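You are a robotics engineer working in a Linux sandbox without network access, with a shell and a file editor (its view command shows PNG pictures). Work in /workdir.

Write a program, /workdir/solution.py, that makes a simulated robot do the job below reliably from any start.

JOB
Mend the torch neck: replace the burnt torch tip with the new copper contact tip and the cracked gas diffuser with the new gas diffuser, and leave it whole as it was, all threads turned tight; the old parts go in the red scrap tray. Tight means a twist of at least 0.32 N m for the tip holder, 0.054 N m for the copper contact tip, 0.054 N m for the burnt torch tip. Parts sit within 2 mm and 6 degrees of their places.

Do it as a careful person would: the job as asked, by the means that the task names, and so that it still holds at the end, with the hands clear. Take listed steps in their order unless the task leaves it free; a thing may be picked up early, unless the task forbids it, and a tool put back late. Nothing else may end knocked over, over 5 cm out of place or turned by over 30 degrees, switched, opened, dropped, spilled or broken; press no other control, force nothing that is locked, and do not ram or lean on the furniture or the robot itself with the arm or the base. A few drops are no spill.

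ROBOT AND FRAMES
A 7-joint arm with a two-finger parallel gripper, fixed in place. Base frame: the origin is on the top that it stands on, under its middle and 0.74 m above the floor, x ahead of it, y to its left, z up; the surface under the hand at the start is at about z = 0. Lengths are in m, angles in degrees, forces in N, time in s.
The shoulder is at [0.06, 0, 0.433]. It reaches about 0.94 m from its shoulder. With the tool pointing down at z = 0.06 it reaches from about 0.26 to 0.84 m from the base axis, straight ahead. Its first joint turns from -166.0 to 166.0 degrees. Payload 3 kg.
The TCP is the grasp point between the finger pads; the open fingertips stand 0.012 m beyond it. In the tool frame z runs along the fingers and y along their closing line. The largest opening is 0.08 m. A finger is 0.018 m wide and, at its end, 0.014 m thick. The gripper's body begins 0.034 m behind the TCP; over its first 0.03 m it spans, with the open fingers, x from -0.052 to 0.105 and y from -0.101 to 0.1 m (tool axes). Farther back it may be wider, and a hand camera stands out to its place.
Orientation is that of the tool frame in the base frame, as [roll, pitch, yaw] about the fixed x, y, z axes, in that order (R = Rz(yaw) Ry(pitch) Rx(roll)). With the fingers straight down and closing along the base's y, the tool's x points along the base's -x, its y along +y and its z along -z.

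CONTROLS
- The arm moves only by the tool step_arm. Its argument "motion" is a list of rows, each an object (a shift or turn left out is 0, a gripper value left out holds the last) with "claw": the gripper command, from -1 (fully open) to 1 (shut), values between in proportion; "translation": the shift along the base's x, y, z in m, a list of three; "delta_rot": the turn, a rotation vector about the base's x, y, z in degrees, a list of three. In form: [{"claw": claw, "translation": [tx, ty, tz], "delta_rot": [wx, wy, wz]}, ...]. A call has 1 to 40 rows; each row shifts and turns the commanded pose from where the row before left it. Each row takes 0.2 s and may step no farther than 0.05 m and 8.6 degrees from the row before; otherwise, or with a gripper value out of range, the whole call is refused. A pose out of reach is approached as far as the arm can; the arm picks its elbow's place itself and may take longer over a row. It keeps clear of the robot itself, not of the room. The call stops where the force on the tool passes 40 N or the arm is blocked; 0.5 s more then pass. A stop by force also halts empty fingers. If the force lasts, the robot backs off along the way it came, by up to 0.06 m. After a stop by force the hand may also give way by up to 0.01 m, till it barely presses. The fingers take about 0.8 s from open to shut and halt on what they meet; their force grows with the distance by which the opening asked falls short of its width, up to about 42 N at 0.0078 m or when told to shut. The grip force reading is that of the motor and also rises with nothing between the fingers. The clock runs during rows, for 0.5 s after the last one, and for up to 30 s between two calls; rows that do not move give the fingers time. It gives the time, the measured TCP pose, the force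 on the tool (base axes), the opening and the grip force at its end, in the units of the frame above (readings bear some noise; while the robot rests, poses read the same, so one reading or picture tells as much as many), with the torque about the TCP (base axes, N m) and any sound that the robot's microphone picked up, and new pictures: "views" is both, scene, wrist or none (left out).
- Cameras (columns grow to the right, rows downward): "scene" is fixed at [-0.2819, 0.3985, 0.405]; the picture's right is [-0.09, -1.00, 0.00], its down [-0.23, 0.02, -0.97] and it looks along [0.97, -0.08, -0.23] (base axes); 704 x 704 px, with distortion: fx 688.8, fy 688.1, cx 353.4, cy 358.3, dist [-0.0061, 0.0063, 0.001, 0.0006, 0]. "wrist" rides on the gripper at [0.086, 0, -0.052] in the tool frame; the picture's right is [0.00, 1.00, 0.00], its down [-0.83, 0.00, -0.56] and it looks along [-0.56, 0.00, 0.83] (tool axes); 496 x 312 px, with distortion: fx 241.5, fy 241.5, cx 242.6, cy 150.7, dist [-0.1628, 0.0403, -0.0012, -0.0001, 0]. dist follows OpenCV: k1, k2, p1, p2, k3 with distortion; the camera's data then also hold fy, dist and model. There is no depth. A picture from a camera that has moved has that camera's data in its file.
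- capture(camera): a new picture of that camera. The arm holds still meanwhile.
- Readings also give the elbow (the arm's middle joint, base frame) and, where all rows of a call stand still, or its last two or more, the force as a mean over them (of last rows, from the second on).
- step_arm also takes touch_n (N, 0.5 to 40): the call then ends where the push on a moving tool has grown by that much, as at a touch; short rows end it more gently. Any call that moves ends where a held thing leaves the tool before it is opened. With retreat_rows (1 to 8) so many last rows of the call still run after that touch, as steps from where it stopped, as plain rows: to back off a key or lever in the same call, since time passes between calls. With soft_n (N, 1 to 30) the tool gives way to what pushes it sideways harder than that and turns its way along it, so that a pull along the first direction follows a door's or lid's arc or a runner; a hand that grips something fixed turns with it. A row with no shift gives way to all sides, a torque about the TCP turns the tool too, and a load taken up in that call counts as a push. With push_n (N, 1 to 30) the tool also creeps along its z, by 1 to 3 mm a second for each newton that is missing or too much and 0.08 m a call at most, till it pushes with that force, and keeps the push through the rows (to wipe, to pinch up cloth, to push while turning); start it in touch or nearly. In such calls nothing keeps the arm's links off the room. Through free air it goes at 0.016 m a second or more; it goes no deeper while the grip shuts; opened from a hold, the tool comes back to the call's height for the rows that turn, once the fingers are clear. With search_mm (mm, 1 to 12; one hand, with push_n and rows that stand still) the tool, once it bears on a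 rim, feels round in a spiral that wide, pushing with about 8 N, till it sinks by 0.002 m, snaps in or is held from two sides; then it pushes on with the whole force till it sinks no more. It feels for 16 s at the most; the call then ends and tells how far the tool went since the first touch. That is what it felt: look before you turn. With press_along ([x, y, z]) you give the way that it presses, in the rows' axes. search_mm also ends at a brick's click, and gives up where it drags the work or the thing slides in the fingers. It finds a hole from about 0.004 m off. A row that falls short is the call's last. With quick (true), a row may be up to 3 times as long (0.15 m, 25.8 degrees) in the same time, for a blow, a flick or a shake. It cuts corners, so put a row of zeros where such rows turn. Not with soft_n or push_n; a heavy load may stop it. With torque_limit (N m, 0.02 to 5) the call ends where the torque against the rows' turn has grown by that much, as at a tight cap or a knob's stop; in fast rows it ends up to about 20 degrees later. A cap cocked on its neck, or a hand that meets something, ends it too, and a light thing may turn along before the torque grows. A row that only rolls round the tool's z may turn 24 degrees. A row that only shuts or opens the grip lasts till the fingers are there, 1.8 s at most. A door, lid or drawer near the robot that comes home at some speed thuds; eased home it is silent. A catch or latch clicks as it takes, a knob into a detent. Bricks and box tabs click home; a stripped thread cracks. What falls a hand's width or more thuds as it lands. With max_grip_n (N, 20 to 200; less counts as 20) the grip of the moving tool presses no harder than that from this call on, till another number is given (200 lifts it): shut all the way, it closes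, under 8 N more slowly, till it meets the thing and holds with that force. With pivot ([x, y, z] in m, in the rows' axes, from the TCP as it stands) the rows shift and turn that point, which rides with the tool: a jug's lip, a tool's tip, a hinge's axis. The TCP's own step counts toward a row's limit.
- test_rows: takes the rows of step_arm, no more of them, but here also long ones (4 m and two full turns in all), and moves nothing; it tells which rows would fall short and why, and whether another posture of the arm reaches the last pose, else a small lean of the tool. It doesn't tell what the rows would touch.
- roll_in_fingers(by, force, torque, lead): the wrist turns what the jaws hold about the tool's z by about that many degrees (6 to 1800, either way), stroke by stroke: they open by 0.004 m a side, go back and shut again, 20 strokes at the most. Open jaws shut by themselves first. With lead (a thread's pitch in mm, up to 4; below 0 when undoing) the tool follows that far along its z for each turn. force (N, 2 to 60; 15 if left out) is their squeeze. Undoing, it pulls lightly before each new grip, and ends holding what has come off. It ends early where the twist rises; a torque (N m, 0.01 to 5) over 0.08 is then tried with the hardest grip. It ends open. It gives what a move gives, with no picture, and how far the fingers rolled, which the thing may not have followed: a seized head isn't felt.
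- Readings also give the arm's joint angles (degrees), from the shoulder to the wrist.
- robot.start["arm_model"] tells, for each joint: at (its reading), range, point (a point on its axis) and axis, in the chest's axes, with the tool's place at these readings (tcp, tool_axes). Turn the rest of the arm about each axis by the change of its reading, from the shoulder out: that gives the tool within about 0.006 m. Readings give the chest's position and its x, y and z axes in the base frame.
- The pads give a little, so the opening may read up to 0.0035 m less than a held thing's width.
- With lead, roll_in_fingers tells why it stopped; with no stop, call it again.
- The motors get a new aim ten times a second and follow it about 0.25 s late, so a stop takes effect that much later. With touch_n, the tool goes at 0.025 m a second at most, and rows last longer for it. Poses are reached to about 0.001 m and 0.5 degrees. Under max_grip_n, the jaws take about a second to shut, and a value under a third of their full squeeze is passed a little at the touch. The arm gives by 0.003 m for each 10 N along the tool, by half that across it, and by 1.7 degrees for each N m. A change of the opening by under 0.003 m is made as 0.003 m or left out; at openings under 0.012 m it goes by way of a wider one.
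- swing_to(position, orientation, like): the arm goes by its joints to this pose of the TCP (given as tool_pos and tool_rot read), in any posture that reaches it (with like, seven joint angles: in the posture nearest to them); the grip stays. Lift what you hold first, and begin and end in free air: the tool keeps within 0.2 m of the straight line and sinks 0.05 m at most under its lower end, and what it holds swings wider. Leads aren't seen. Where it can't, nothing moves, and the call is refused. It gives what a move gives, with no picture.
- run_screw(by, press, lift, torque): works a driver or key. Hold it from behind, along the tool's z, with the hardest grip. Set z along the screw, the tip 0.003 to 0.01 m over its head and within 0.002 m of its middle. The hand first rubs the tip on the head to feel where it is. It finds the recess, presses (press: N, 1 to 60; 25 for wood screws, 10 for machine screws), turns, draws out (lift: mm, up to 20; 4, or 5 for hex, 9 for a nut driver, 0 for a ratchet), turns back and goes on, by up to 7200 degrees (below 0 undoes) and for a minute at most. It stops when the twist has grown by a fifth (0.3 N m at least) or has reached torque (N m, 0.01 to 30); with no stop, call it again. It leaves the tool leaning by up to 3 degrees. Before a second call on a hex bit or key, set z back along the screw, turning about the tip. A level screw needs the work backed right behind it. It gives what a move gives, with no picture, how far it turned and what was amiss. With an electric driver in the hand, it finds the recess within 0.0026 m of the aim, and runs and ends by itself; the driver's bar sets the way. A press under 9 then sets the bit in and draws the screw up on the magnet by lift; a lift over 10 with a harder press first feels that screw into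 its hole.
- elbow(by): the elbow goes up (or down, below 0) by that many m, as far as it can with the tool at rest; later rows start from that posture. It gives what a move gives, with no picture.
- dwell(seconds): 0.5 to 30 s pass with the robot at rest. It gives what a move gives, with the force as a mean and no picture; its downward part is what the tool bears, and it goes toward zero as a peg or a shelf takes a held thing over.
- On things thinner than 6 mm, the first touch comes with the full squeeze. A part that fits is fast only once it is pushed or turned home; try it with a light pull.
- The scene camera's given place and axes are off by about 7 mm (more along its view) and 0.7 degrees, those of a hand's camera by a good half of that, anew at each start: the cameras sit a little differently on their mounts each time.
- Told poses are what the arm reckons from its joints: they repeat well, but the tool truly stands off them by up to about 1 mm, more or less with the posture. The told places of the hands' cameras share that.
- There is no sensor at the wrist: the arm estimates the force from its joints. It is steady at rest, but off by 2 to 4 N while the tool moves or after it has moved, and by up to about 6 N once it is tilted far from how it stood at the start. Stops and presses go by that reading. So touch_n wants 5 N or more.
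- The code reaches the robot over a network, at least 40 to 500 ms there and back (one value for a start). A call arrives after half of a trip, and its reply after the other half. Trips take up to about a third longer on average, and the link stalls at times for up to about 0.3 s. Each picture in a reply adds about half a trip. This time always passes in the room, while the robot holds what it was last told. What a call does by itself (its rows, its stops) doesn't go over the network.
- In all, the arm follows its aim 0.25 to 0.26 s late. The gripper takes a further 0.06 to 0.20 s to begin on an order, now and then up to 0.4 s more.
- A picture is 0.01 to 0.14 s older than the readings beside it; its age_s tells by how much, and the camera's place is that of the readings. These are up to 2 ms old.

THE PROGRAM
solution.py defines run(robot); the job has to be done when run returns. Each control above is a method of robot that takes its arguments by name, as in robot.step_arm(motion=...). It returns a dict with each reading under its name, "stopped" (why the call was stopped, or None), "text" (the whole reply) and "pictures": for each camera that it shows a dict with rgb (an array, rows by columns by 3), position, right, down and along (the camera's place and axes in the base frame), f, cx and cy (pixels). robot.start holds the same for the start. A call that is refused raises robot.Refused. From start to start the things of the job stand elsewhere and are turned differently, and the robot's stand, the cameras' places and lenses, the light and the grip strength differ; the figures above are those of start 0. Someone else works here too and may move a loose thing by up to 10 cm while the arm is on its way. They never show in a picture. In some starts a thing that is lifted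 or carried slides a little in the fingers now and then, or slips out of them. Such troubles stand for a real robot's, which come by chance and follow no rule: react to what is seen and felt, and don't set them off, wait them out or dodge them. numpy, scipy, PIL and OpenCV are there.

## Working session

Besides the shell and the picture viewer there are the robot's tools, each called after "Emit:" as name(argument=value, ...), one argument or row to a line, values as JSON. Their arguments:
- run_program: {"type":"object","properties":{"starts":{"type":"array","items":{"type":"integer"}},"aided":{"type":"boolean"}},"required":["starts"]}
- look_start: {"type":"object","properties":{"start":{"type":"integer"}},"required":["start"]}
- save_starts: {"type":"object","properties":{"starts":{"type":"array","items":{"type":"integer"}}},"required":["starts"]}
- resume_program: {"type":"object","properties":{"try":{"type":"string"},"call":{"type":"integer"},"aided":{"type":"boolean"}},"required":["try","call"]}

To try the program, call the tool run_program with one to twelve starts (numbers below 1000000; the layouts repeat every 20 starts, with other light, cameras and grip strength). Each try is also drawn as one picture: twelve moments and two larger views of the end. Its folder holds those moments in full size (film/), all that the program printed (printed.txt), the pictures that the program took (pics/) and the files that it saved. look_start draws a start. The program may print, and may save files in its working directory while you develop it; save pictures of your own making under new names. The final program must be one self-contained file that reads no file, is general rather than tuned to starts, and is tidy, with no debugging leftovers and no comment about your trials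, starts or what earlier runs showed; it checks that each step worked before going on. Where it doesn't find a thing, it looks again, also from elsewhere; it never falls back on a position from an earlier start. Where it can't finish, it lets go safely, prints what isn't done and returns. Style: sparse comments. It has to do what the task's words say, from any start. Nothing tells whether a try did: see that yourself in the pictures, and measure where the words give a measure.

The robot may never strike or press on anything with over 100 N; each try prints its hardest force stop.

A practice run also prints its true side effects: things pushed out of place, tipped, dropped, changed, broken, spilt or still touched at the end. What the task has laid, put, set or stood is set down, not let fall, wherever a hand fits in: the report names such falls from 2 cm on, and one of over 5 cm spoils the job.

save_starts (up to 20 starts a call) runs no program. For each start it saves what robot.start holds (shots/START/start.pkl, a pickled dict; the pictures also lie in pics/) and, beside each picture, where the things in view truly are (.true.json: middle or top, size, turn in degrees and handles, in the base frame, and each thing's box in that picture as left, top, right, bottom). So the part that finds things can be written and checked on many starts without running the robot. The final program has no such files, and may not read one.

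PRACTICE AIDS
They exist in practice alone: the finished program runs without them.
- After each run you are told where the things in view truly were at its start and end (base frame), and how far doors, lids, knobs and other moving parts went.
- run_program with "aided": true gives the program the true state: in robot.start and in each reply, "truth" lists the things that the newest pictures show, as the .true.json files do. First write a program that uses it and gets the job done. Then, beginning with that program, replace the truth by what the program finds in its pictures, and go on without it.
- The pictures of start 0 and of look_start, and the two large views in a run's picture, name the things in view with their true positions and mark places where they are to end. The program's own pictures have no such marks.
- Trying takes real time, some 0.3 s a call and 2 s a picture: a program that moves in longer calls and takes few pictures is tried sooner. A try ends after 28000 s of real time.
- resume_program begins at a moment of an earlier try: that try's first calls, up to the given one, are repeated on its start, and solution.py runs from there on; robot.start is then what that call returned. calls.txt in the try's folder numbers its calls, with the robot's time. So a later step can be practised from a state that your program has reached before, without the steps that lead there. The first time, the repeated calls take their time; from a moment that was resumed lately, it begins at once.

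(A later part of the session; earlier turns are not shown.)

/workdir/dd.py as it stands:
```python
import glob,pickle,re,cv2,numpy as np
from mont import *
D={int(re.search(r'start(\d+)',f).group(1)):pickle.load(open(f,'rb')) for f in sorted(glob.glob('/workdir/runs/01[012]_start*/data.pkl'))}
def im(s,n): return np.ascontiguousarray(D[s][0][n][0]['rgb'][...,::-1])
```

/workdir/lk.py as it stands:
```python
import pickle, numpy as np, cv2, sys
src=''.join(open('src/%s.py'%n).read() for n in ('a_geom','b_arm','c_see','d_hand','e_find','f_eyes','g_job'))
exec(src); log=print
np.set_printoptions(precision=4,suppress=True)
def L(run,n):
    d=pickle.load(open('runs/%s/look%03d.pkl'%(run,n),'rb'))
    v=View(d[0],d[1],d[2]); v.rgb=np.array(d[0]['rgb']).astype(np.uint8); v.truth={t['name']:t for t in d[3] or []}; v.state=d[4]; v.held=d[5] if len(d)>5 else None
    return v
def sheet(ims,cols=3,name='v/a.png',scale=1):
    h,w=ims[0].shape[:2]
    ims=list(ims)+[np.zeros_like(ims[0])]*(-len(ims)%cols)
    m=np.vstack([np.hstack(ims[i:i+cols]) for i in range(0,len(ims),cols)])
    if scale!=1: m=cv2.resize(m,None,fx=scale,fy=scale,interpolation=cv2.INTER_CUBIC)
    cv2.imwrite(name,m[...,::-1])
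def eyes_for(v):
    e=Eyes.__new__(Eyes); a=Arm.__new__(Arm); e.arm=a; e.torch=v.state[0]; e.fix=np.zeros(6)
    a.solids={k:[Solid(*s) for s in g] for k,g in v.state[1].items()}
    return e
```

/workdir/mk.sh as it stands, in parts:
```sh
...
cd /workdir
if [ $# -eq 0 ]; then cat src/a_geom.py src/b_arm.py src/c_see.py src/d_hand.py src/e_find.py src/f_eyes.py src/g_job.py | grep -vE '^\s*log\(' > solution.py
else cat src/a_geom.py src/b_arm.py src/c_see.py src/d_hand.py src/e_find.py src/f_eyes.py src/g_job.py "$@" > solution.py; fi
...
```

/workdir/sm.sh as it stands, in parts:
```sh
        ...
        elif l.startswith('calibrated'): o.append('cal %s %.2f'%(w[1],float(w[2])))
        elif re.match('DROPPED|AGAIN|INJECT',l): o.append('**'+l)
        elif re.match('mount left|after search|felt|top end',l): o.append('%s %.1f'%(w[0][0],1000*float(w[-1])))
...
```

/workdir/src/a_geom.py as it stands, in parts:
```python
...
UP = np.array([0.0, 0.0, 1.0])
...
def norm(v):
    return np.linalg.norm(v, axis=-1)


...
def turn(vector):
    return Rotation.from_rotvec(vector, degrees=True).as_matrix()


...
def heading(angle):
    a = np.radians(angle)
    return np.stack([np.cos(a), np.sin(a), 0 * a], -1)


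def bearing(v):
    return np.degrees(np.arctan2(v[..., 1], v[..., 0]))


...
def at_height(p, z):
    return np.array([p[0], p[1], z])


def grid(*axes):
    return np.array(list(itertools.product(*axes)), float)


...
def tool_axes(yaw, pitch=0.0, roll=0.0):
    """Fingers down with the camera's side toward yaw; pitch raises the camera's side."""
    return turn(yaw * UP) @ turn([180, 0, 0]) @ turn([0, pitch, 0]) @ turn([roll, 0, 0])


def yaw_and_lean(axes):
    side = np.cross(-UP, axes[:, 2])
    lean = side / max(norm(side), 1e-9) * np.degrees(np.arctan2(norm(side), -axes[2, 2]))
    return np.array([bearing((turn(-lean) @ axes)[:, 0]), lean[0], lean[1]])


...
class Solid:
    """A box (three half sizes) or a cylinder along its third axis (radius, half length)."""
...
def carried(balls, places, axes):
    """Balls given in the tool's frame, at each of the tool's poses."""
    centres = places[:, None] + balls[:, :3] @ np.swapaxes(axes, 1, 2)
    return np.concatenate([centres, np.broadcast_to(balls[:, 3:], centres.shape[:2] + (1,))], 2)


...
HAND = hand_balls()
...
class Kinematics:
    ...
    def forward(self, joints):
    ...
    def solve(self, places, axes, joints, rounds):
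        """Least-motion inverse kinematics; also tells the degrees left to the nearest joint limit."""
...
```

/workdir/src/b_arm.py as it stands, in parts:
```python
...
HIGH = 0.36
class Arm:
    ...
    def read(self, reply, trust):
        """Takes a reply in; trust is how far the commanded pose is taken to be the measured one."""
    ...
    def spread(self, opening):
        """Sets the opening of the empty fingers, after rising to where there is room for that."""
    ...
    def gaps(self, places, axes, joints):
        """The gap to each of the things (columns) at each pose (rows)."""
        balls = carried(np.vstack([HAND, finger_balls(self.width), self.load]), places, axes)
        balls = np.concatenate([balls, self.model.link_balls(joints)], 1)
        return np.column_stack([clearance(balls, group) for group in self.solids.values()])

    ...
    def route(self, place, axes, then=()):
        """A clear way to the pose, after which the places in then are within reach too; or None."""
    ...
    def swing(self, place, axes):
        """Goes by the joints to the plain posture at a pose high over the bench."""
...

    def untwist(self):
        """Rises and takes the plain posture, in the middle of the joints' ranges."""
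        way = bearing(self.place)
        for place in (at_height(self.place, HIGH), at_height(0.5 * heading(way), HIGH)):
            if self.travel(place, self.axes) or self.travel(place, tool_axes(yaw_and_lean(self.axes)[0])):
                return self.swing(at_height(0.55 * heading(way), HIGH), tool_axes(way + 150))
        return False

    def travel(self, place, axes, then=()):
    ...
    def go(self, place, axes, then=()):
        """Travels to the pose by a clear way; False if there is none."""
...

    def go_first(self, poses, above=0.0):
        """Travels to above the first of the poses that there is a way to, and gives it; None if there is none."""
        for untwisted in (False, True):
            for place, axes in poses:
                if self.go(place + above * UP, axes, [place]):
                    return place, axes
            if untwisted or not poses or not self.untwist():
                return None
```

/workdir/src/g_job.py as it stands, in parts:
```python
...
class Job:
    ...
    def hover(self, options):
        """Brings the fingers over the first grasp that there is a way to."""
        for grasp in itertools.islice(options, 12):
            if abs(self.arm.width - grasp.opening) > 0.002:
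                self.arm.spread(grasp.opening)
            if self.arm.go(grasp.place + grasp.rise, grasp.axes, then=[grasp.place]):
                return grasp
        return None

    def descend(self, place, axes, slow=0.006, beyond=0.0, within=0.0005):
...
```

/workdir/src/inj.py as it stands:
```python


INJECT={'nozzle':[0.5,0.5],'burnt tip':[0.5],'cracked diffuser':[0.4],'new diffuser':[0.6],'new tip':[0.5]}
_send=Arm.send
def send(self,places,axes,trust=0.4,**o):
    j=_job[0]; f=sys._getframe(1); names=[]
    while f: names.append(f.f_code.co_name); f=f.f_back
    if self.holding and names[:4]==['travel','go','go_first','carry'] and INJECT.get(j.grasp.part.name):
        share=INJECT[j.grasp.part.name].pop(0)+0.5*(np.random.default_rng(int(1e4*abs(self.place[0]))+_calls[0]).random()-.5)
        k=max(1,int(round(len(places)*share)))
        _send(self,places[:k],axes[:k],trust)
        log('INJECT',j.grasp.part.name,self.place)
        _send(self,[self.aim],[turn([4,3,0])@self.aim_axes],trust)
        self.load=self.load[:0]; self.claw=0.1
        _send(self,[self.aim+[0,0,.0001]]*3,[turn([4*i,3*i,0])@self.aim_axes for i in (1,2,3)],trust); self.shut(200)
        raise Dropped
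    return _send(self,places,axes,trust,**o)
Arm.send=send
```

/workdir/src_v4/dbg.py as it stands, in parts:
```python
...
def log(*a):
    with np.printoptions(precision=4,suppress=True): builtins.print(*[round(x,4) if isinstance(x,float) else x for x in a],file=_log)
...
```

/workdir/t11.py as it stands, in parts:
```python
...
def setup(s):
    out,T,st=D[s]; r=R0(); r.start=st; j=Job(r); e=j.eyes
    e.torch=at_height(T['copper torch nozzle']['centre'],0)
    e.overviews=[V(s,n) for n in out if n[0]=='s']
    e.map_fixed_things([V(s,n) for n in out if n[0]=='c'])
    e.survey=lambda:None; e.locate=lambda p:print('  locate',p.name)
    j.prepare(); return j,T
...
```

Emit:
run_program(
  starts=[103,121,124,128,132,137],
  aided=true,
)

```text
start 103: the program ran to its end; ended at 1227 s after 407 calls; force stops 0; side effects: none; picture: runs/031_start103/film.png
truly, at the start (base frame, m): new gas diffuser middle [0.66, 0.126, 0.01], turned -106.0 degrees; copper contact tip middle [0.736, 0.335, 0.006], turned 48.0 degrees; copper torch nozzle middle [0.55, 0.1, 0.101], turned 0.0 degrees; scrap top [0.34, 0.09, 0.004], turned 0.0 degrees; torch leaflet middle [0.437, 0.302, 0.133], turned 9.0 degrees; red scrap tray middle [0.34, 0.09, 0.015], turned 0.0 degrees
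truly, at the end (base frame, m): copper contact tip middle [0.55, 0.1, 0.119], turned 45.0 degrees; copper torch nozzle middle [0.55, 0.1, 0.101], turned 62.0 degrees; burnt torch tip middle [0.315, 0.071, 0.01], turned -25.0 degrees; cracked gas diffuser middle [0.361, 0.11, 0.014], turned -178.0 degrees; scrap top [0.339, 0.089, 0.004], turned 0.0 degrees; torch leaflet middle [0.437, 0.306, 0.133], turned 8.0 degrees; red scrap tray middle [0.339, 0.089, 0.015], turned 0.0 degrees
The nozzle slipped from the fingers.
The burnt tip slipped from the fingers.
The cracked diffuser slipped from the fingers.
The new diffuser slipped from the fingers.
The new tip slipped from the fingers.
The nozzle slipped from the fingers.
The torch neck is mended.

start 121: the program ran to its end; ended at 1193 s after 388 calls; force stops 0; side effects: none; picture: runs/031_start121/film.png
truly, at the start (base frame, m): new gas diffuser middle [0.751, -0.052, 0.01], turned -90.0 degrees; copper contact tip middle [0.647, 0.083, 0.014], turned -47.0 degrees; copper torch nozzle middle [0.6, 0.1, 0.101], turned 0.0 degrees; scrap top [0.39, 0.09, 0.004], turned 0.0 degrees
truly, at the end (base frame, m): copper contact tip middle [0.6, 0.1, 0.119], turned 178.0 degrees; copper torch nozzle middle [0.6, 0.099, 0.101], turned 11.0 degrees; burnt torch tip middle [0.369, 0.07, 0.01], turned -179.0 degrees; cracked gas diffuser middle [0.416, 0.093, 0.014], turned -56.0 degrees; scrap top [0.39, 0.09, 0.004], turned 0.0 degrees; red scrap tray middle [0.39, 0.09, 0.015], turned 0.0 degrees; torch leaflet middle [0.56, 0.388, 0.133], turned 0.0 degrees
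The nozzle slipped from the fingers.
The burnt tip slipped from the fingers.
The cracked diffuser slipped from the fingers.
Going on, though the hand cannot get at the tip holder on the torch.
The new diffuser slipped from the fingers.
The new tip slipped from the fingers.
The nozzle slipped from the fingers.
Not done: make sure that the tip holder is tight.

start 124: the program ran to its end; ended at 1039 s after 352 calls; force stops 0; side effects: none; picture: runs/031_start124/film.png
truly, at the start (base frame, m): new gas diffuser middle [0.746, 0.023, 0.01], turned -164.0 degrees; copper contact tip middle [0.792, 0.284, 0.006], turned 98.0 degrees; copper torch nozzle middle [0.55, 0.15, 0.101], turned 0.0 degrees; burnt torch tip middle [0.55, 0.15, 0.119], turned 0.0 degrees; scrap top [0.34, 0.14, 0.004], turned 0.0 degrees; red scrap tray middle [0.34, 0.14, 0.015], turned 0.0 degrees; torch leaflet middle [0.521, 0.352, 0.133], turned 5.0 degrees
truly, at the end (base frame, m): copper contact tip middle [0.55, 0.15, 0.119], turned 26.0 degrees; copper torch nozzle middle [0.55, 0.151, 0.101], turned -139.0 degrees; burnt torch tip middle [0.314, 0.118, 0.01], turned -176.0 degrees; cracked gas diffuser middle [0.324, 0.147, 0.014], turned -88.0 degrees; scrap top [0.34, 0.14, 0.004], turned 0.0 degrees; torch leaflet middle [0.521, 0.352, 0.133], turned 5.0 degrees; red scrap tray middle [0.34, 0.14, 0.015], turned 0.0 degrees
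The nozzle slipped from the fingers.
The burnt tip slipped from the fingers.
The cracked diffuser slipped from the fingers.
The new diffuser slipped from the fingers.
The new tip slipped from the fingers.
Trying again: there was no clear way for the hand.
The nozzle slipped from the fingers.
The torch neck is mended.

start 128: the program ran to its end; ended at 595 s after 219 calls; force stops 0; side effects: tn diffuser on the floor; picture: runs/031_start128/film.png
truly, at the start (base frame, m): new gas diffuser middle [0.366, 0.268, 0.01], turned 31.0 degrees; copper contact tip middle [0.418, 0.557, 0.006], turned -20.0 degrees; copper torch nozzle middle [0.424, 0.353, 0.101], turned -135.0 degrees; scrap top [0.566, 0.509, 0.004], turned -135.0 degrees; torch leaflet middle [0.528, 0.167, 0.133], turned -146.0 degrees
truly, at the end (base frame, m): neck insulator middle [0.424, 0.353, 0.07], turned -135.0 degrees; tip holder middle [0.424, 0.353, 0.093], turned -135.0 degrees; copper contact tip middle [0.418, 0.557, 0.006], turned -20.0 degrees; copper torch nozzle middle [0.198, 0.45, 0.014], turned -140.0 degrees; burnt torch tip middle [0.565, 0.481, 0.01], turned -123.0 degrees; cracked gas diffuser middle [0.571, 0.542, 0.014], turned 47.0 degrees; scrap top [0.567, 0.51, 0.004], turned -135.0 degrees; red scrap tray middle [0.567, 0.51, 0.015], turned -135.0 degrees; torch leaflet middle [0.528, 0.167, 0.133], turned -146.0 degrees
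The nozzle slipped from the fingers.
The burnt tip slipped from the fingers.
The cracked diffuser slipped from the fingers.
The new diffuser slipped from the fingers.
Stopping: the new diffuser was not found.
Not done: put the new diffuser on; screw the new tip in; press the nozzle back on.

start 132: the program ran to its end; ended at 1161 s after 385 calls; force stops 0; side effects: none; picture: runs/031_start132/film.png
truly, at the start (base frame, m): new gas diffuser middle [0.656, 0.109, 0.01], turned -66.0 degrees; copper contact tip middle [0.622, 0.217, 0.006], turned 43.0 degrees; copper torch nozzle middle [0.55, 0.1, 0.101], turned 0.0 degrees; burnt torch tip middle [0.55, 0.1, 0.119], turned 0.0 degrees; scrap top [0.34, 0.09, 0.004], turned 0.0 degrees; red scrap tray middle [0.34, 0.09, 0.015], turned 0.0 degrees; torch leaflet middle [0.531, 0.358, 0.133], turned 2.0 degrees
truly, at the end (base frame, m): copper contact tip middle [0.55, 0.1, 0.119], turned -64.0 degrees; copper torch nozzle middle [0.55, 0.1, 0.101], turned 3.0 degrees; burnt torch tip middle [0.316, 0.068, 0.01], turned -1.0 degrees; cracked gas diffuser middle [0.367, 0.111, 0.014], turned -88.0 degrees; scrap top [0.34, 0.09, 0.004], turned 0.0 degrees; torch leaflet middle [0.531, 0.358, 0.133], turned 2.0 degrees; red scrap tray middle [0.34, 0.09, 0.015], turned 0.0 degrees
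The nozzle slipped from the fingers.
The burnt tip slipped from the fingers.
The cracked diffuser slipped from the fingers.
The new diffuser slipped from the fingers.
The new tip slipped from the fingers.
The nozzle slipped from the fingers.
The torch neck is mended.

start 137: the program ran to its end; ended at 580 s after 192 calls; force stops 0; side effects: tn diffuser on the floor; picture: runs/031_start137/film.png
truly, at the start (base frame, m): new gas diffuser middle [0.448, 0.029, 0.01], turned -25.0 degrees; copper contact tip middle [0.704, 0.214, 0.006], turned -131.0 degrees; copper torch nozzle middle [0.6, 0.2, 0.101], turned 0.0 degrees; scrap top [0.39, 0.19, 0.004], turned 0.0 degrees; red scrap tray middle [0.39, 0.19, 0.015], turned 0.0 degrees
truly, at the end (base frame, m): neck insulator middle [0.6, 0.2, 0.07], turned 0.0 degrees; new gas diffuser middle [0.419, -0.343, -0.73], turned 86.0 degrees; tip holder middle [0.6, 0.2, 0.093], turned 0.0 degrees; copper contact tip middle [0.704, 0.214, 0.006], turned -131.0 degrees; copper torch nozzle middle [0.582, 0.034, 0.039], turned 29.0 degrees; burnt torch tip middle [0.366, 0.172, 0.023], turned -107.0 degrees; cracked gas diffuser middle [0.438, 0.217, 0.014], turned 7.0 degrees; scrap top [0.39, 0.19, 0.004], turned 0.0 degrees
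The nozzle slipped from the fingers.
The burnt tip slipped from the fingers.
The cracked diffuser slipped from the fingers.
The new diffuser slipped from the fingers.
Stopping: the new diffuser was not found.
Not done: put the new diffuser on; screw the new tip in; press the nozzle back on.
```

```bash
cd /workdir && ./sm.sh runs/031_start* && n=$(grep -n '===== tighten' runs/031_start121/log.txt | cut -d: -f1) && sed -n "$((n-14)),$((n+14))p" runs/031_start121/log.txt | cut -c1-210
```

```text
031_start103 cal 10 0.25 #remove_n **INJECT nozzle [ 0.4493 -0.0998  0.1961] !thud.50 **DROPPED nozzle meas/4 #scrap -900 -600 **INJECT burnt tip [0.4013 0.0143 0.1015] **DROPPED burnt tip tray 0.00 tray 0.00 meas/4 st 0.3 tray 0.92 #scrap **INJECT cracked diffuser [0.5043 0.1031 0.1409] !thud.124 **DROPPED cracked diffuser tray 0.49 tray 0.49 meas/6 st 0.4 tray 0.99 #tighten_ 159T 
 fit_diff meas/3 st 1.1 **INJECT new diffuser [0.6599 0.1263 0.1416] !thud.187 **DROPPED new diffuser meas/4 st 0.6 m 20.2 a 0.2 f 0.7 #fit_tip meas/3 !nudge>shut.233 meas/3 st 1.0 SLIDE TIP [-12.2, 6.9, 3.2] **INJECT new tip [0.7559 0.0935 0.0505] **DROPPED new tip meas?/4 st 2.3 meas/3 st 0.5 m 1.2 a 1.2 900 524T 2T f 1.0 #fit_nozz meas/3 st 0.5 **INJECT nozzle [0.4793 0.0079 0.197 ] !thud.351 **DROPPED nozzle meas/4 st 1.6 m 7.4 a 7.4 f 0.6
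031_start121 cal 10 0.50 #remove_n **INJECT nozzle [ 0.5429 -0.0151  0.2084] !thud.49 **DROPPED nozzle meas/4 #scrap -900 -660 **INJECT burnt tip [0.4841 0.0836 0.1148] **DROPPED burnt tip tray 0.00 tray 0.00 meas?/4 meas/3 st 1.1 tray 0.85 #scrap **INJECT cracked diffuser [0.5096 0.1035 0.1413] !thud.134 **DROPPED cracked diffuser tray 0.45 tray 0.45 meas/4 st 1.5 tray 0.94 #tighten_ 
 fit_diff meas-NO/0 meas-NO/1 meas/5 st 0.5 **INJECT new diffuser [ 0.7187 -0.0201  0.1415] !thud.198 **DROPPED new diffuser meas/4 st None meas/3 st 1.1 m 20.3 a 0.3 f 0.1 #fit_tip meas?/3 st 1.5 **INJECT new tip [0.6531 0.04   0.0514] **DROPPED new tip meas/4 st 1.5 m 1.7 a 0.0 900 537T 65T f 0.1 #fit_nozz meas/3 st 0.5 **INJECT nozzle [ 0.537  -0.005   0.1648] !thud.333 **DROPPED nozzle meas/4 st 0.4 m 41.2 a 5.5 f 0.2
031_start124 cal 10 0.23 #remove_n **INJECT nozzle [ 0.4694 -0.0503  0.1947] !thud.45 **DROPPED nozzle meas/4 #scrap -900 -610 **INJECT burnt tip [0.3886 0.0717 0.0972] **DROPPED burnt tip tray 0.00 tray 0.00 meas/4 st 0.5 tray 0.99 #scrap **INJECT cracked diffuser [0.379  0.1596 0.1417] !thud.127 **DROPPED cracked diffuser tray 1.00 #tighten_ 101T 
 fit_diff meas/3 st 1.0 **INJECT new diffuser [0.5993 0.1187 0.1416] !thud.163 **DROPPED new diffuser meas/4 st 1.5 m 0.5 a 0.5 f 0.7 #fit_tip meas/3 st 0.6 **INJECT new tip [0.6632 0.1002 0.0526] **DROPPED new tip meas/4 st 0.4 m 0.6 a 0.6 900 527T 1T f 0.7 #fit_nozz meas/3 st 0.2 **AGAIN there was no clear way for the hand **INJECT nozzle [0.4358 0.0436 0.073 ] **DROPPED nozzle meas-NO/2 meas/4 st 0.2 m 14.3 a 14.3 f 0.3
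031_start128 cal 10 0.19 #remove_n **INJECT nozzle [0.2527 0.388  0.2102] !thud.48 **DROPPED nozzle meas/4 #scrap -900 -650 **INJECT burnt tip [0.427  0.4827 0.1161] !thud.78 **DROPPED burnt tip tray 0.29 tray 0.44 meas/4 st 0.2 tray 0.86 #scrap **INJECT cracked diffuser [0.4611 0.4004 0.1421] !thud.126 **DROPPED cracked diffuser tray 0.44 tray 0.45 meas/4 st 0.0 tray 1.00 #tighten_ 12T 
 fit_diff meas/3 st 0.7 **INJECT new diffuser [0.4016 0.3209 0.1411] !thud.189 !thud.190 **DROPPED new diffuser
031_start132 cal 10 0.20 #remove_n **INJECT nozzle [0.5081 0.0148 0.2112] !thud.47 **DROPPED nozzle meas/4 #scrap -900 -560 **INJECT burnt tip [0.3932 0.0195 0.0995] **DROPPED burnt tip tray 0.00 tray 0.00 meas/4 st 0.3 SLIDE otip [2.9, -0.0, 0.6] tray 0.92 #scrap **INJECT cracked diffuser [0.4885 0.1097 0.1421] !thud.133 **DROPPED cracked diffuser tray 0.47 tray 0.50 meas/4 st 0.1 tray 0.99 #tighten_ 42T 
 fit_diff meas/3 st 1.0 **INJECT new diffuser [0.6424 0.1086 0.142 ] !thud.203 **DROPPED new diffuser meas/4 st 0.8 m 19.9 a 0.9 f 0.5 #fit_tip meas/3 st 0.1 SLIDE TIP [4.3, -0.5, -0.1] **INJECT new tip [0.6749 0.056  0.0609] **DROPPED new tip meas/4 st 0.4 m -0.3 a -0.2 900 543T 2T f 0.6 #fit_nozz meas/3 st 0.5 **INJECT nozzle [0.5062 0.0199 0.2104] !thud.328 **DROPPED nozzle meas/4 st 0.4 SLIDE NOZ [-3.2, -0.5, -0.2] m 18.1 a 18.1 f 1.0
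031_start137 cal 10 0.32 #remove_n **INJECT nozzle [0.5854 0.0275 0.2099] !thud.48 **DROPPED nozzle meas/4 #scrap -900 -560 **INJECT burnt tip [0.4948 0.1866 0.1186] !thud.76 **DROPPED burnt tip tray 0.00 tray 0.00 meas?/5 st 0.7 tray 0.81 #scrap **INJECT cracked diffuser [0.4473 0.2088 0.1422] !thud.126 **DROPPED cracked diffuser tray 1.06 #tighten_ 42T 
 fit_diff meas/3 st 0.6 !thud.158 SLIDE DIF [-45.0, 57.7, 120.9] **DROPPED new diffuser
     TRUE odif [0.417, 0.089, 0.06] yaw -56.0 tilt 90 inhand err [ 0.1 -0.7 -0.7]
  look 38 [15, 46, 12, 119, 142, -30, 26]
tray 32634 0.8597 0.0
  .165 g_to_tray>put_down>descend t 500.0 [0.4192, 0.0905, 0.0359] [172, 10, 32] F [1.3, 0.5, 2.2] w 0.0195
     TRUE odif [0.418, 0.089, 0.027] yaw -56.0 tilt 90 inhand err [-0.2 -0.6 -0.7]
  .166 g_to_tray>put_down>descend t 504.1 [0.4197, 0.0909, 0.0234] [172, 10, 32] F [1.0, 0.5, 3.2] w 0.0195 stopped in row 16: TOUCH
     TRUE odif [0.418, 0.09, 0.014] yaw -56.0 tilt 91 inhand err [-0.2 -1.5 -0.3]
  .167 own>release>let_go>open_to t 506.0 [0.4197, 0.0909, 0.0234] [172, 10, 32] F [0.9, 0.3, 2.4] w 0.0355
     TRUE odif [0.416, 0.093, 0.014] yaw -56.0 tilt 90
  .168 t_down>release>let_go>move t 507.5 [0.4191, 0.0904, 0.0501] [172, 10, 32] F [2.2, 0.2, -0.9] w 0.0355
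  .169 look_at>go_first>go>travel t 511.8 [0.3878, 0.052, 0.0972] [180, -30, 80] F [-1.4, 0.8, 0.9] w 0.0355
  look 39 [-63, 53, 60, 144, 111, -15, -26]
tray 31374 0.8963 0.0
in tray cracked diffuser [0.4164 0.0931 0.0145] 0.9438
===== tighten_holder
  .171 hover>spread>open_to t 516.6 [0.3876, 0.0522, 0.097] [180, -30, 80] F [-1.5, 1.5, 0.9] w 0.0315
 > hover None 4.5s
  .172 odule>>run>work>clear_hand t 520.8 [0.3871, 0.0521, 0.137] [180, -30, 80] F [-0.3, 1.0, 0.5] w 0.0315
===== fit_diffuser
  .173 take>locate>spread>open_to t 522.5 [0.3868, 0.052, 0.1377] [180, -30, 80] F [-0.2, 0.6, 0.6] w 0.0694
 > measure new diffuser False [ 0.7565 -0.0526  0.01  ] [0. 0. 1.] end True 2.7s
  .174 look_at>go_first>go>travel t 537.2 [0.5155, -0.0867, 0.2123] [-180, -30, 40] F [-1.1, 1.6, 0.9] w 0.0694
  .175 locate>look_at>go_first>go t 538.8 [0.5158, -0.0871, 0.212] [180, -30, 40] F [-0.3, 1.4, 2.1] w 0.0694 out of reach, approached as far as the arm can: row 1
elbow [-80.4  50.   73.1 126.7 127.7 -26.2 -16.6] [-76.2293  43.9939  65.0198 123.2757 147.5161 -22.6828 -35.5853] [-76.5  44.3  65.5 123.4 146.2 -22.8 -34.5]
  look 40 [-76, 44, 66, 123, 146, -23, -34]
 > measure new diffuser False [ 0.7565 -0.0526  0.01  ] [0. 0. 1.] end True 2.9s
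  .177 look_at>go_first>go>travel t 544.2 [0.4618, -0.21, 0.2118] [180, -30, 20] F [0.3, 2.3, 1.1] w 0.0694
  .178 locate>look_at>go_first>go t 545.8 [0.4618, -0.2096, 0.2117] [180, -30, 20] F [0.0, 0.8, 1.8] w 0.0694 out of reach, approached as far as the arm can: row 1
elbow [-95.   41.5  67.3 127.8 142.1 -19.7 -25.4] [-92.5801  39.1278  62.1612 125.9071 155.2259 -18.717  -38.9993] [-92.4  39.   62.2 126.  154.8 -18.8 -38.6]
```

```bash
cd /workdir && for s in 128 137; do n=$(grep -n 'INJECT new diffuser' runs/031_start$s/log.txt | cut -d: -f1); sed -n "$((n-3)),$((n+16))p" runs/031_start$s/log.txt | cut -c1-190; echo; done
```

```text
     TRUE DIF [0.365, 0.268, 0.041] yaw 31.0 tilt 0 inhand err [-0.8  0.3  0.2]
  .187 t>carry>go_first>go>travel t 530.2 [0.4016, 0.3209, 0.1411] [180, 0, -105] F [1.7, -0.6, 1.8] w 0.0197
     TRUE DIF [0.402, 0.322, 0.137] yaw 31.0 tilt 0 inhand err [-1.2 -0.1  0.1]
INJECT new diffuser [0.4016 0.3209 0.1411]
  .188 t>carry>go_first>go>travel t 531.2 [0.4023, 0.3211, 0.1415] [176, 3, -105] F [1.0, 0.7, 0.8] w 0.0197
     TRUE DIF [0.402, 0.322, 0.138] yaw 31.0 tilt 5 inhand err [-0.6  0.3 -0.4]
  .189 t>carry>go_first>go>travel t 533.3 [0.401, 0.3209, 0.1414] [164, 12, -106] F [1.1, 0.3, 0.7] w 0.0357 heard: thud
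     TRUE DIF [-0.032, 0.204, 0.011] yaw 154.0 tilt 90
  .190 go>travel>shut t 535.2 [0.4011, 0.321, 0.1414] [164, 12, -106] F [0.7, -0.3, 1.8] w 0.0 heard: thud, thud
     TRUE DIF [-0.658, -0.055, -0.724] yaw 57.0 tilt 45
DROPPED new diffuser
  .192 clear_hand t 546.2 [0.401, 0.3207, 0.181] [164, 12, -106] F [1.0, 0.6, 2.4] w 0.0
     TRUE DIF [0.198, -0.491, -0.73] yaw -26.0 tilt 90
  .193 take>locate>spread>open_to t 547.9 [0.401, 0.3207, 0.1808] [164, 12, -106] F [0.9, 0.6, 2.4] w 0.0694
  .194 look_at>go_first>go>travel t 550.6 [0.3953, 0.2939, 0.2112] [-180, -15, -100] F [0.4, 0.9, 1.7] w 0.0694
  look 41 [27, 12, 16, 139, -18, 43, -22]
  .196 look_at>go_first>go>travel t 552.5 [0.4194, 0.3255, 0.2116] [180, -15, -100] F [0.3, 0.3, 0.6] w 0.0694
  look 42 [28, 17, 16, 131, -18, 46, -22]
  .198 look_at>go_first>go>travel t 555.2 [0.2902, 0.2649, 0.2111] [-180, -30, -100] F [0.0, 0.2, -1.4] w 0.0694
  .199 locate>look_at>go_first>go t 556.3 [0.2904, 0.265, 0.2111] [-180, -30, -100] F [0.4, -0.3, -1.6] w 0.0694 out of reach, approached as far as the arm can: row 1

sed: invalid option -- '3'
Usage: sed [OPTION]... {script-only-if-no-other-script} [input-file]...

  -n, --quiet, --silent
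                 suppress automatic printing of pattern space
      --debug
                 annotate program execution
  -e script, --expression=script
                 add the script to the commands to be executed
  -f script-file, --file=script-file
                 add the contents of script-file to the commands to be executed
  --follow-symlinks
                 follow symlinks when processing in place
  -i[SUFFIX], --in-place[=SUFFIX]
                 edit files in place (makes backup if SUFFIX supplied)
  -l N, --line-length=N
                 specify the desired line-wrap length for the 'l' command
  --posix
                 disable all GNU extensions.
  -E, -r, --regexp-extended
                 use extended regular expressions in the script
                 (for portability use POSIX -E).
  -s, --separate
                 consider files as separate rather than as a single,
                 continuous long stream.
      --sandbox
                 operate in sandbox mode (disable e/r/w commands).
  -u, --unbuffered
                 load minimal amounts of data from the input files and flush
                 the output buffers more often
  -z, --null-data
                 separate lines by NUL characters
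      --help     display this help and exit
      --version  output version information and exit

If no -e, --expression, -f, or --file option is given, then the first
non-option argument is taken as the sed script to interpret.  All
remaining arguments are names of input files; if no input files are
specified, then the standard input is read.

GNU sed home page: <https://www.gnu.org/software/sed/>.
General help using GNU software: <https://www.gnu.org/gethelp/>.
```

```bash
cd /workdir && n=$(grep -n 'DROPPED new diffuser' runs/031_start137/log.txt | cut -d: -f1); sed -n "$((n-14)),$((n+6))p" runs/031_start137/log.txt | cut -c1-250; echo; grep -E '  look ' runs/031_start121/log.txt | sed -n 26,50p | tr '\n' ' '; echo; echo "postures with |j5|>100 or |j3|>50, per run:"; for d in runs/02[89]_* runs/03[01]_*; do python - $d <<'E'
import sys,re
J=[eval(l[l.index('['):]) for l in open(sys.argv[1]+'/log.txt') if l.startswith('  look ')]
k=sum(abs(j[4])>100 or abs(j[2])>50 for j in J)
if k: print(sys.argv[1][5:],k,'of',len(J),end='; ')
E
done
```

```text
  look 32 [-4, 35, -1, 146, -62, 0, -83]
 > measure new diffuser True [0.4484 0.0291 0.0095] [0. 0. 1.] end True 18.6s
  .151 hover>spread>open_to t 483.7 [0.432, 0.0437, 0.0525] [180, 0, -40] F [-0.2, -1.0, 0.3] w 0.0355
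  .152 take>hover>go>travel t 485.5 [0.448, 0.0292, 0.0445] [180, 0, -45] F [0.5, 0.3, 0.5] w 0.0355
 > hover new diffuser off [ 0.    -0.     0.004] along [ 0.  0. -1.] open 0.035 7.3s
  look 33 [-6, 37, 0, 143, -59, 0, -82]
 > still_there [ 0.0004 -0.0005  0.    ] 3.1s
  .154 ount>take>close_on>descend t 488.6 [0.4487, 0.0289, 0.0199] [180, 0, -45] F [-0.7, 0.1, 0.3] w 0.0355
  .155 ount>take>close_on>descend t 490.9 [0.4487, 0.0283, 0.0138] [-180, 0, -45] F [1.8, 0.8, 0.6] w 0.0355
  .156 mount>take>close_on>shut t 493.2 [0.4486, 0.0283, 0.0138] [-180, 0, -45] F [1.7, 0.8, 0.6] w 0.0196
  .157 t_diffuser>mount>take>move t 495.0 [0.4485, 0.0277, 0.0453] [-180, 0, -45] F [0.6, -0.3, -1.1] w 0.0196
     TRUE DIF [0.448, 0.029, 0.041] yaw -25.0 tilt 0 inhand err [-1.3 -0.5  0.3]
  .158 t>carry>go_first>go>travel t 498.6 [0.4806, 0.0644, 0.1409] [-180, 0, -45] F [-0.1, -0.8, 0.1] w 0.0 heard: thud stopped in row 11: the held thing left the tool
     TRUE DIF [0.408, 0.056, 0.016] yaw 173.0 tilt 70 inhand err [-45.   57.7 120.9]
DROPPED new diffuser
  .160 clear_hand t 510.2 [0.4806, 0.0639, 0.1806] [-180, 0, -45] F [0.6, -0.2, -0.5] w 0.0
     TRUE DIF [0.419, -0.343, -0.73] yaw 86.0 tilt 90
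  .161 take>locate>spread>open_to t 512.2 [0.4806, 0.0644, 0.1811] [-180, 0, -45] F [0.0, 0.0, 0.0] w 0.0698
  .162 look_at>go_first>go>travel t 514.6 [0.5022, 0.0465, 0.2121] [-180, -15, -40] F [-1.2, -0.2, -0.8] w 0.0698
  .163 locate>look_at>go_first>go t 515.9 [0.5021, 0.0466, 0.2121] [-180, -15, -40] F [-1.2, -0.1, -0.6] w 0.0698 out of reach, approached as far as the arm can: row 1
elbow [-25.8   8.4  27.8 150.1 -51.8  17.5 -89.6] [-25.8   8.4  27.8 150.1 -51.8  17.5 -89.6] [-25.8   8.4  27.9 150.1 -51.6  17.5 -89.7]

  look 26 [24, 33, -13, 127, -34, 38, -36]   look 27 [-20, 29, 15, 136, -26, 17, -122]   look 28 [-6, 40, 5, 137, -44, 4, -120]   look 29 [17, 31, -7, 162, -15, -13, -66]   look 30 [52, 28, -22, 146, -26, 30, -25]   look 31 [42, 26, -14, 146, -33, 32, -20]   look 32 [26, 30, -9, 135, 4, 46, -7]   look 33 [25, 11, -11, 140, 1, 44, -7]   look 34 [-8, 41, 17, 140, 13, -12, -49]   look 35 [-2, 38, 7, 137, -38, 7, -119]   look 36 [51, 48, -12, 134, 75, -22, -172]   look 37 [23, 45, 2, 124, 99, -11, -19]   look 38 [15, 46, 12, 119, 142, -30, 26]   look 39 [-63, 53, 60, 144, 111, -15, -26]   look 40 [-76, 44, 66, 123, 146, -23, -34]   look 41 [-92, 39, 62, 126, 155, -19, -39]   look 42 [17, 39, 18, 97, 134, -21, 48]   look 43 [-11, 57, 4, 96, 69, 20, 67]   look 44 [8, 61, -17, 85, 25, 38, 80]   look 45 [0, 62, -7, 79, 9, 39, 29]   look 46 [2, 61, -7, 84, 11, 36, 34]   look 47 [0, 37, -3, 96, 12, 60, 30]   look 48 [0, 59, -1, 85, 14, 49, 29]   look 49 [13, 51, -10, 110, 7, 6, 22]   look 50 [-1, 53, 4, 98, -6, 28, -14] 
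postures with |j5|>100 or |j3|>50, per run:
028_start83 1 of 37; 028_start87 1 of 35; 029_start91 1 of 34; 029_start92 1 of 34; 029_start94 1 of 36; 029_start96 1 of 34; 029_start98 1 of 36; 029_start99 1 of 34; 030_start104 4 of 70; 030_start116 1 of 75; 031_start121 5 of 73; 031_start124 5 of 57; 031_start132 1 of 66; 
```

```bash
cd /workdir && cat > t25.py <<'E'
from t11 import *
import time
j,T=setup(1); a=j.arm
v=L('031_start121',39); a.solids={k:[Solid(*s) for s in g] for k,g in v.state[1].items()}
a.place=a.aim=v.hand[0]; a.axes=a.aim_axes=v.hand[1]; a.width=0.0315
a.joints=a.model.solve(a.place[None],a.axes[None],np.array([[-63., 53, 60, 144, 111, -15, -26]]),5)[0][0]
print(a.joints,a.model.low,a.model.high)
print(dict(zip(a.solids,np.round(a.gaps(a.place[None],a.axes[None],a.joints[None])[0],3))))
q=a.joints[None]
for z in np.arange(0.1,0.37,0.03):
    p=at_height(a.place,z)[None]; q,room=a.model.solve(p,a.axes[None],q,4); print(round(z,2),np.round(q[0]),np.round(room),a.gaps(p,a.axes[None],q).min().round(3))
way=bearing(a.place)
for r in (0.39,0.5,0.6):
  for dw in (0,-30,30):
    print(r,dw,[a.route(at_height(r*heading(way+dw),HIGH),ax) is not None for ax in (a.axes,tool_axes(yaw_and_lean(a.axes)[0]),tool_axes(way),tool_axes(way+90),tool_axes(way+180),tool_axes(way-90))])
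E
python t25.py
```

```text
[-62.9272  53.2047  60.3017 144.1443 110.7565 -15.311  -26.4218] [-164.  -99. -164.    6. -164.  -33. -209.] [164.  99. 164. 174. 164. 179. 119.]
{'bench': np.float64(0.03), 'pedestal': np.float64(0.03), 'rack': np.float64(0.03), 'leaflet': np.float64(0.03), 'stand': np.float64(0.03), 'tray': np.float64(0.03), 'wall': np.float64(0.03), 'neck': np.float64(0.03), 'new tip': np.float64(0.03), 'new diffuser': np.float64(0.03), 'nozzle': np.float64(0.03), 'burnt tip': np.float64(0.03), 'cracked diffuser': np.float64(0.03)}
0.1 [-64.  53.  61. 144. 111. -16. -27.] [17.] 0.03
0.13 [-70.  55.  68. 145. 114. -22. -29.] [11.] 0.03
0.16 [-74.  56.  75. 146. 117. -26. -31.] [7.] 0.03
0.19 [-78.  57.  81. 146. 121. -31. -32.] [2.] 0.03
0.22 [-82.  57.  86. 146. 125. -35. -33.] [-2.] 0.03
0.25 [-84.  58.  92. 146. 128. -38. -34.] [-5.] 0.03
0.28 [-86.  59.  97. 145. 132. -42. -35.] [-9.] 0.03
0.31 [-88.  59. 101. 144. 135. -46. -35.] [-13.] 0.03
0.34 [-89.  60. 106. 142. 138. -50. -35.] [-17.] 0.03
0.37 [-90.  60. 110. 140. 140. -53. -35.] [-20.] 0.03
0.39 0 [False, False, False, False, False, False]
0.39 -30 [False, False, False, False, False, False]
0.39 30 [False, False, False, False, False, False]
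0.5 0 [False, False, False, False, False, False]
0.5 -30 [False, False, False, False, False, False]
0.5 30 [False, False, False, False, False, False]
0.6 0 [False, False, False, False, False, False]
0.6 -30 [False, False, False, False, False, False]
0.6 30 [False, False, False, False, False, False]
```

```bash
cd /workdir && cat > t26.py <<'E'
from t11 import *
import time, sys
from multiprocessing import Pool
def old(a):
    way=bearing(a.place)
    for place in (at_height(a.place,HIGH),at_height(0.5*heading(way),HIGH)):
        yield place,a.axes
        yield place,tool_axes(yaw_and_lean(a.axes)[0])
def leans(a):
    way=bearing(a.place); level=tool_axes(yaw_and_lean(a.axes)[0])
    for lean,reach in itertools.product((0,25,45),(norm(a.place[:2]),0.5,0.62)):
        for ax in (a.axes,level):
            yield at_height(reach*heading(way),HIGH), turn(lean*np.cross(heading(way),UP))@ax
def joint(a):
    way=bearing(a.place)
    for bend,twist in itertools.product((95,120,75),(0.0,0.5)):
        q=np.tile(a.joints,(30,1)); q[:,1]=np.linspace(60,-27,30); q[:,3]=bend; q[:,2]*=twist
        tcp,tool=a.model.forward(q)[:2]; i=np.argmax(tcp[:,2]>HIGH); r=turn((way-bearing(tcp[i]))*UP)
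        yield r@tcp[i], r@tool[i]
def job(s):
    j,T=setup(s); a=j.arm; rng=np.random.default_rng(s); out=[]; a.width=0.04
    while len(out)<10:
        p=j.eyes.torch+[*rng.uniform(-.25,.25,2),rng.uniform(0.04,0.2)]
        if not 0.3<norm(p[:2])<0.8: continue
        ax=tool_axes(rng.uniform(0,360),rng.choice([0,0,15,-15,30,-30]))
        q0=np.array([[bearing(p),40,rng.uniform(-70,70),130,rng.uniform(-160,160),rng.uniform(-25,25),rng.uniform(-190,100)]])
        q,room=a.model.solve(p[None],ax[None],q0,25)
        if room[0]<4 or abs(q[0,2])>75 or (abs(q[0,4])<90 and abs(q[0,2])<45) or a.gaps(p[None],ax[None],q).min()<0.012: continue
        a.place=a.aim=p; a.axes=a.aim_axes=ax; a.joints=q[0]
        r=[]
        for f in (old,leans,joint):
            r.append(next((k for k,(pl,x) in enumerate(f(a)) if a.route(pl,x) is not None),-1))
        out.append((r,np.round(q[0]),np.round(p,2)))
    return out
if __name__=='__main__':
    with Pool(4) as P: R=sum(P.map(job,[1,3,4,8,12,17,0,5]),[])
    A=np.array([r for r,_,_ in R]); print(len(A),(A>=0).sum(0),((A[:,0]>=0)|(A[:,2]>=0)).sum(),(A>=0).any(1).sum())
    for r in R:
        if min(r[0][1:])<0: print(*r)
E
nproc; time OMP_NUM_THREADS=1 python t26.py
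```

```text
2
80 [26 62 77] 78 79
[-1, -1, 0] [-88.  44.  60. 139. -71.  39. -50.] [ 0.49 -0.15  0.14]
[-1, -1, 0] [ -58.   49.   55.  132.  -72.   40. -134.] [0.54 0.04 0.12]
[-1, 16, -1] [  38.   42.  -42.  137. -109.  -28.  -19.] [0.42 0.04 0.09]
[-1, -1, 0] [ 67.  46. -56. 144.  93.  50.  28.] [0.46 0.03 0.1 ]
[-1, -1, 0] [ -42.   73.   57.  123.  -93.   53. -115.] [0.51 0.21 0.05]
[-1, -1, 0] [ 47.  41. -53. 150.  86.  32. -58.] [ 0.39 -0.15  0.11]
[-1, -1, 0] [ 72.  55. -57. 126.  95.  41. 102.] [0.6  0.09 0.13]
[-1, -1, 0] [-75.  73.  65. 112. -48.  51. -82.] [ 0.62 -0.05  0.14]
[-1, -1, 0] [ 46.  64. -48. 114.  76.  44. 111.] [ 0.61 -0.06  0.05]
[-1, -1, 0] [ 93.  39. -62. 149.  75.  35.  81.] [0.43 0.11 0.15]
[-1, -1, 0] [  67.   64.  -56.  136.   94.   49. -104.] [ 0.49 -0.04  0.07]
[-1, -1, 0] [ 51.  77. -59.  98.  80.  58.  72.] [ 0.69 -0.    0.06]
[0, 8, -1] [ -9.  26.  25. 148. 158.  18. -14.] [0.39 0.13 0.1 ]
[-1, -1, 0] [ -74.   72.   59.  111.  -71.   67. -144.] [ 0.56 -0.15  0.06]
[-1, -1, 0] [-55.  53.  60. 138. -98.  53. -51.] [0.5  0.09 0.11]
[-1, -1, 0] [ -64.   26.   66.  167. -122.   46.  -28.] [0.35 0.04 0.13]
[-1, -1, 1] [ -31.   28.   48.  152.  109.  -22. -124.] [0.35 0.02 0.13]
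[-1, -1, 4] [135.  77. -68. 123.  84.  51.  23.] [0.34 0.46 0.13]
[-1, -1, 0] [ 115.   49.  -50.  162.   68.   17. -114.] [0.34 0.09 0.12]
[-1, -1, -1] [141.  45. -75. 163.  65.  39.  84.] [0.3  0.18 0.17]
real	0m31.237s
user	0m56.760s
sys	0m2.624s
```

```bash
cd /workdir && python - <<'E'
def sub(f,a,b):
    s=open(f).read(); assert s.count(a)==1,(f,a,s.count(a)); open(f,'w').write(s.replace(a,b))
f='src/b_arm.py'
sub(f,'''    def untwist(self):
        """Rises and takes the plain posture, in the middle of the joints' ranges."""
        way = bearing(self.place)
        for place in (at_height(self.place, HIGH), at_height(0.5 * heading(way), HIGH)):
            if self.travel(place, self.axes) or self.travel(place, tool_axes(yaw_and_lean(self.axes)[0])):
                return self.swing(at_height(0.55 * heading(way), HIGH), tool_axes(way + 150))
        return False
''','''    def high_poses(self):
        """Poses high over the bench: straight above, then those that the shoulder gives with the wrist as it is."""
        yield at_height(self.place, HIGH), self.axes
        yield at_height(0.5 * heading(bearing(self.place)), HIGH), tool_axes(yaw_and_lean(self.axes)[0])
        for bend, share in itertools.product((95, 120, 75), (0, 0.5)):
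            joints = np.tile(self.joints, (30, 1))
            joints[:, 1:4] = grid(np.linspace(60, -27, 30), [share * self.joints[2]], [bend])
            places, axes = self.model.forward(joints)[:2]
            high = np.minimum(places[:, 2], carried(HAND, places, axes)[..., 2].min(1)) > HIGH
            for i in np.flatnonzero(high)[:1]:
                back = turn((bearing(self.place) - bearing(places[i])) * UP)
                yield back @ places[i], back @ axes[i]

    def untwist(self):
        """Rises and takes the plain posture, in the middle of the joints' ranges."""
        way = bearing(self.place)
        return (any(self.travel(*pose) for pose in self.high_poses())
                and self.swing(at_height(0.55 * heading(way), HIGH), tool_axes(way + 150)))
''')
sub(f,'''    def go_first(self, poses, above=0.0):
        """Travels to above the first of the poses that there is a way to, and gives it; None if there is none."""
        for untwisted in (False, True):
            for place, axes in poses:
                if self.go(place + above * UP, axes, [place]):
                    return place, axes
            if untwisted or not poses or not self.untwist():
                return None
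''','''    def first_reached(self, options, reach):
        """The first of the options for which reach works, from the plain posture if need be; or None."""
        found = next(filter(reach, options), None)
        if found is None and options and self.untwist():
            found = next(filter(reach, options), None)
        return found

    def go_first(self, poses, above=0.0):
        """Travels to above the first of the poses that there is a way to, and gives it; None if there is none."""
        return self.first_reached(poses, lambda pose: self.go(pose[0] + above * UP, pose[1], [pose[0]]))
''')
sub('src/g_job.py','''        for grasp in itertools.islice(options, 12):
            if abs(self.arm.width - grasp.opening) > 0.002:
                self.arm.spread(grasp.opening)
            if self.arm.go(grasp.place + grasp.rise, grasp.axes, then=[grasp.place]):
                return grasp
        return None
''','''        def reach(grasp):
            if abs(self.arm.width - grasp.opening) > 0.002:
                self.arm.spread(grasp.opening)
            return self.arm.go(grasp.place + grasp.rise, grasp.axes, then=[grasp.place])

        return self.arm.first_reached(list(itertools.islice(options, 12)), reach)
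''')
s=open('t26.py').read().replace('for f in (old,leans,joint):','for f in (old,Arm.high_poses,Arm.high_poses):').replace("if min(r[0][1:])<0","if r[0][1]<0")
open('t26.py','w').write(s)
E
OMP_NUM_THREADS=1 python t26.py
cat > src/res.py <<'E'


_go=Arm.untwist
def untwist(self):
    log('UNTWIST from',np.round(self.joints)); r=_go(self); log('UNTWIST',r,np.round(self.joints)); return r
Arm.untwist=untwist
E
sed -i "s/re.match('DROPPED|AGAIN|INJECT',l)/re.match('DROPPED|AGAIN|INJECT|UNTWIST|STOP',l)/" sm.sh
sed -i "s/names\[:4\]==\['travel','go','go_first','carry'\]/names[:2]==['travel','go'] and 'carry' in names and 'untwist' not in names/" src/inj.py; grep -n names src/inj.py | head; ./mk.sh src/dbg.py src/res.py src/inj.py
```

```text
80 [26 77 77] 77 77
[-1, -1, -1] [  38.   42.  -42.  137. -109.  -28.  -19.] [0.42 0.04 0.09]
[-1, -1, -1] [135.  77. -68. 123.  84.  51.  23.] [0.34 0.46 0.13]
[-1, -1, -1] [141.  45. -75. 163.  65.  39.  84.] [0.3  0.18 0.17]
6:    j=_job[0]; f=sys._getframe(1); names=[]
7:    while f: names.append(f.f_code.co_name); f=f.f_back
8:    if self.holding and names[:2]==['travel','go'] and 'carry' in names and 'untwist' not in names and INJECT.get(j.grasp.part.name):
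```

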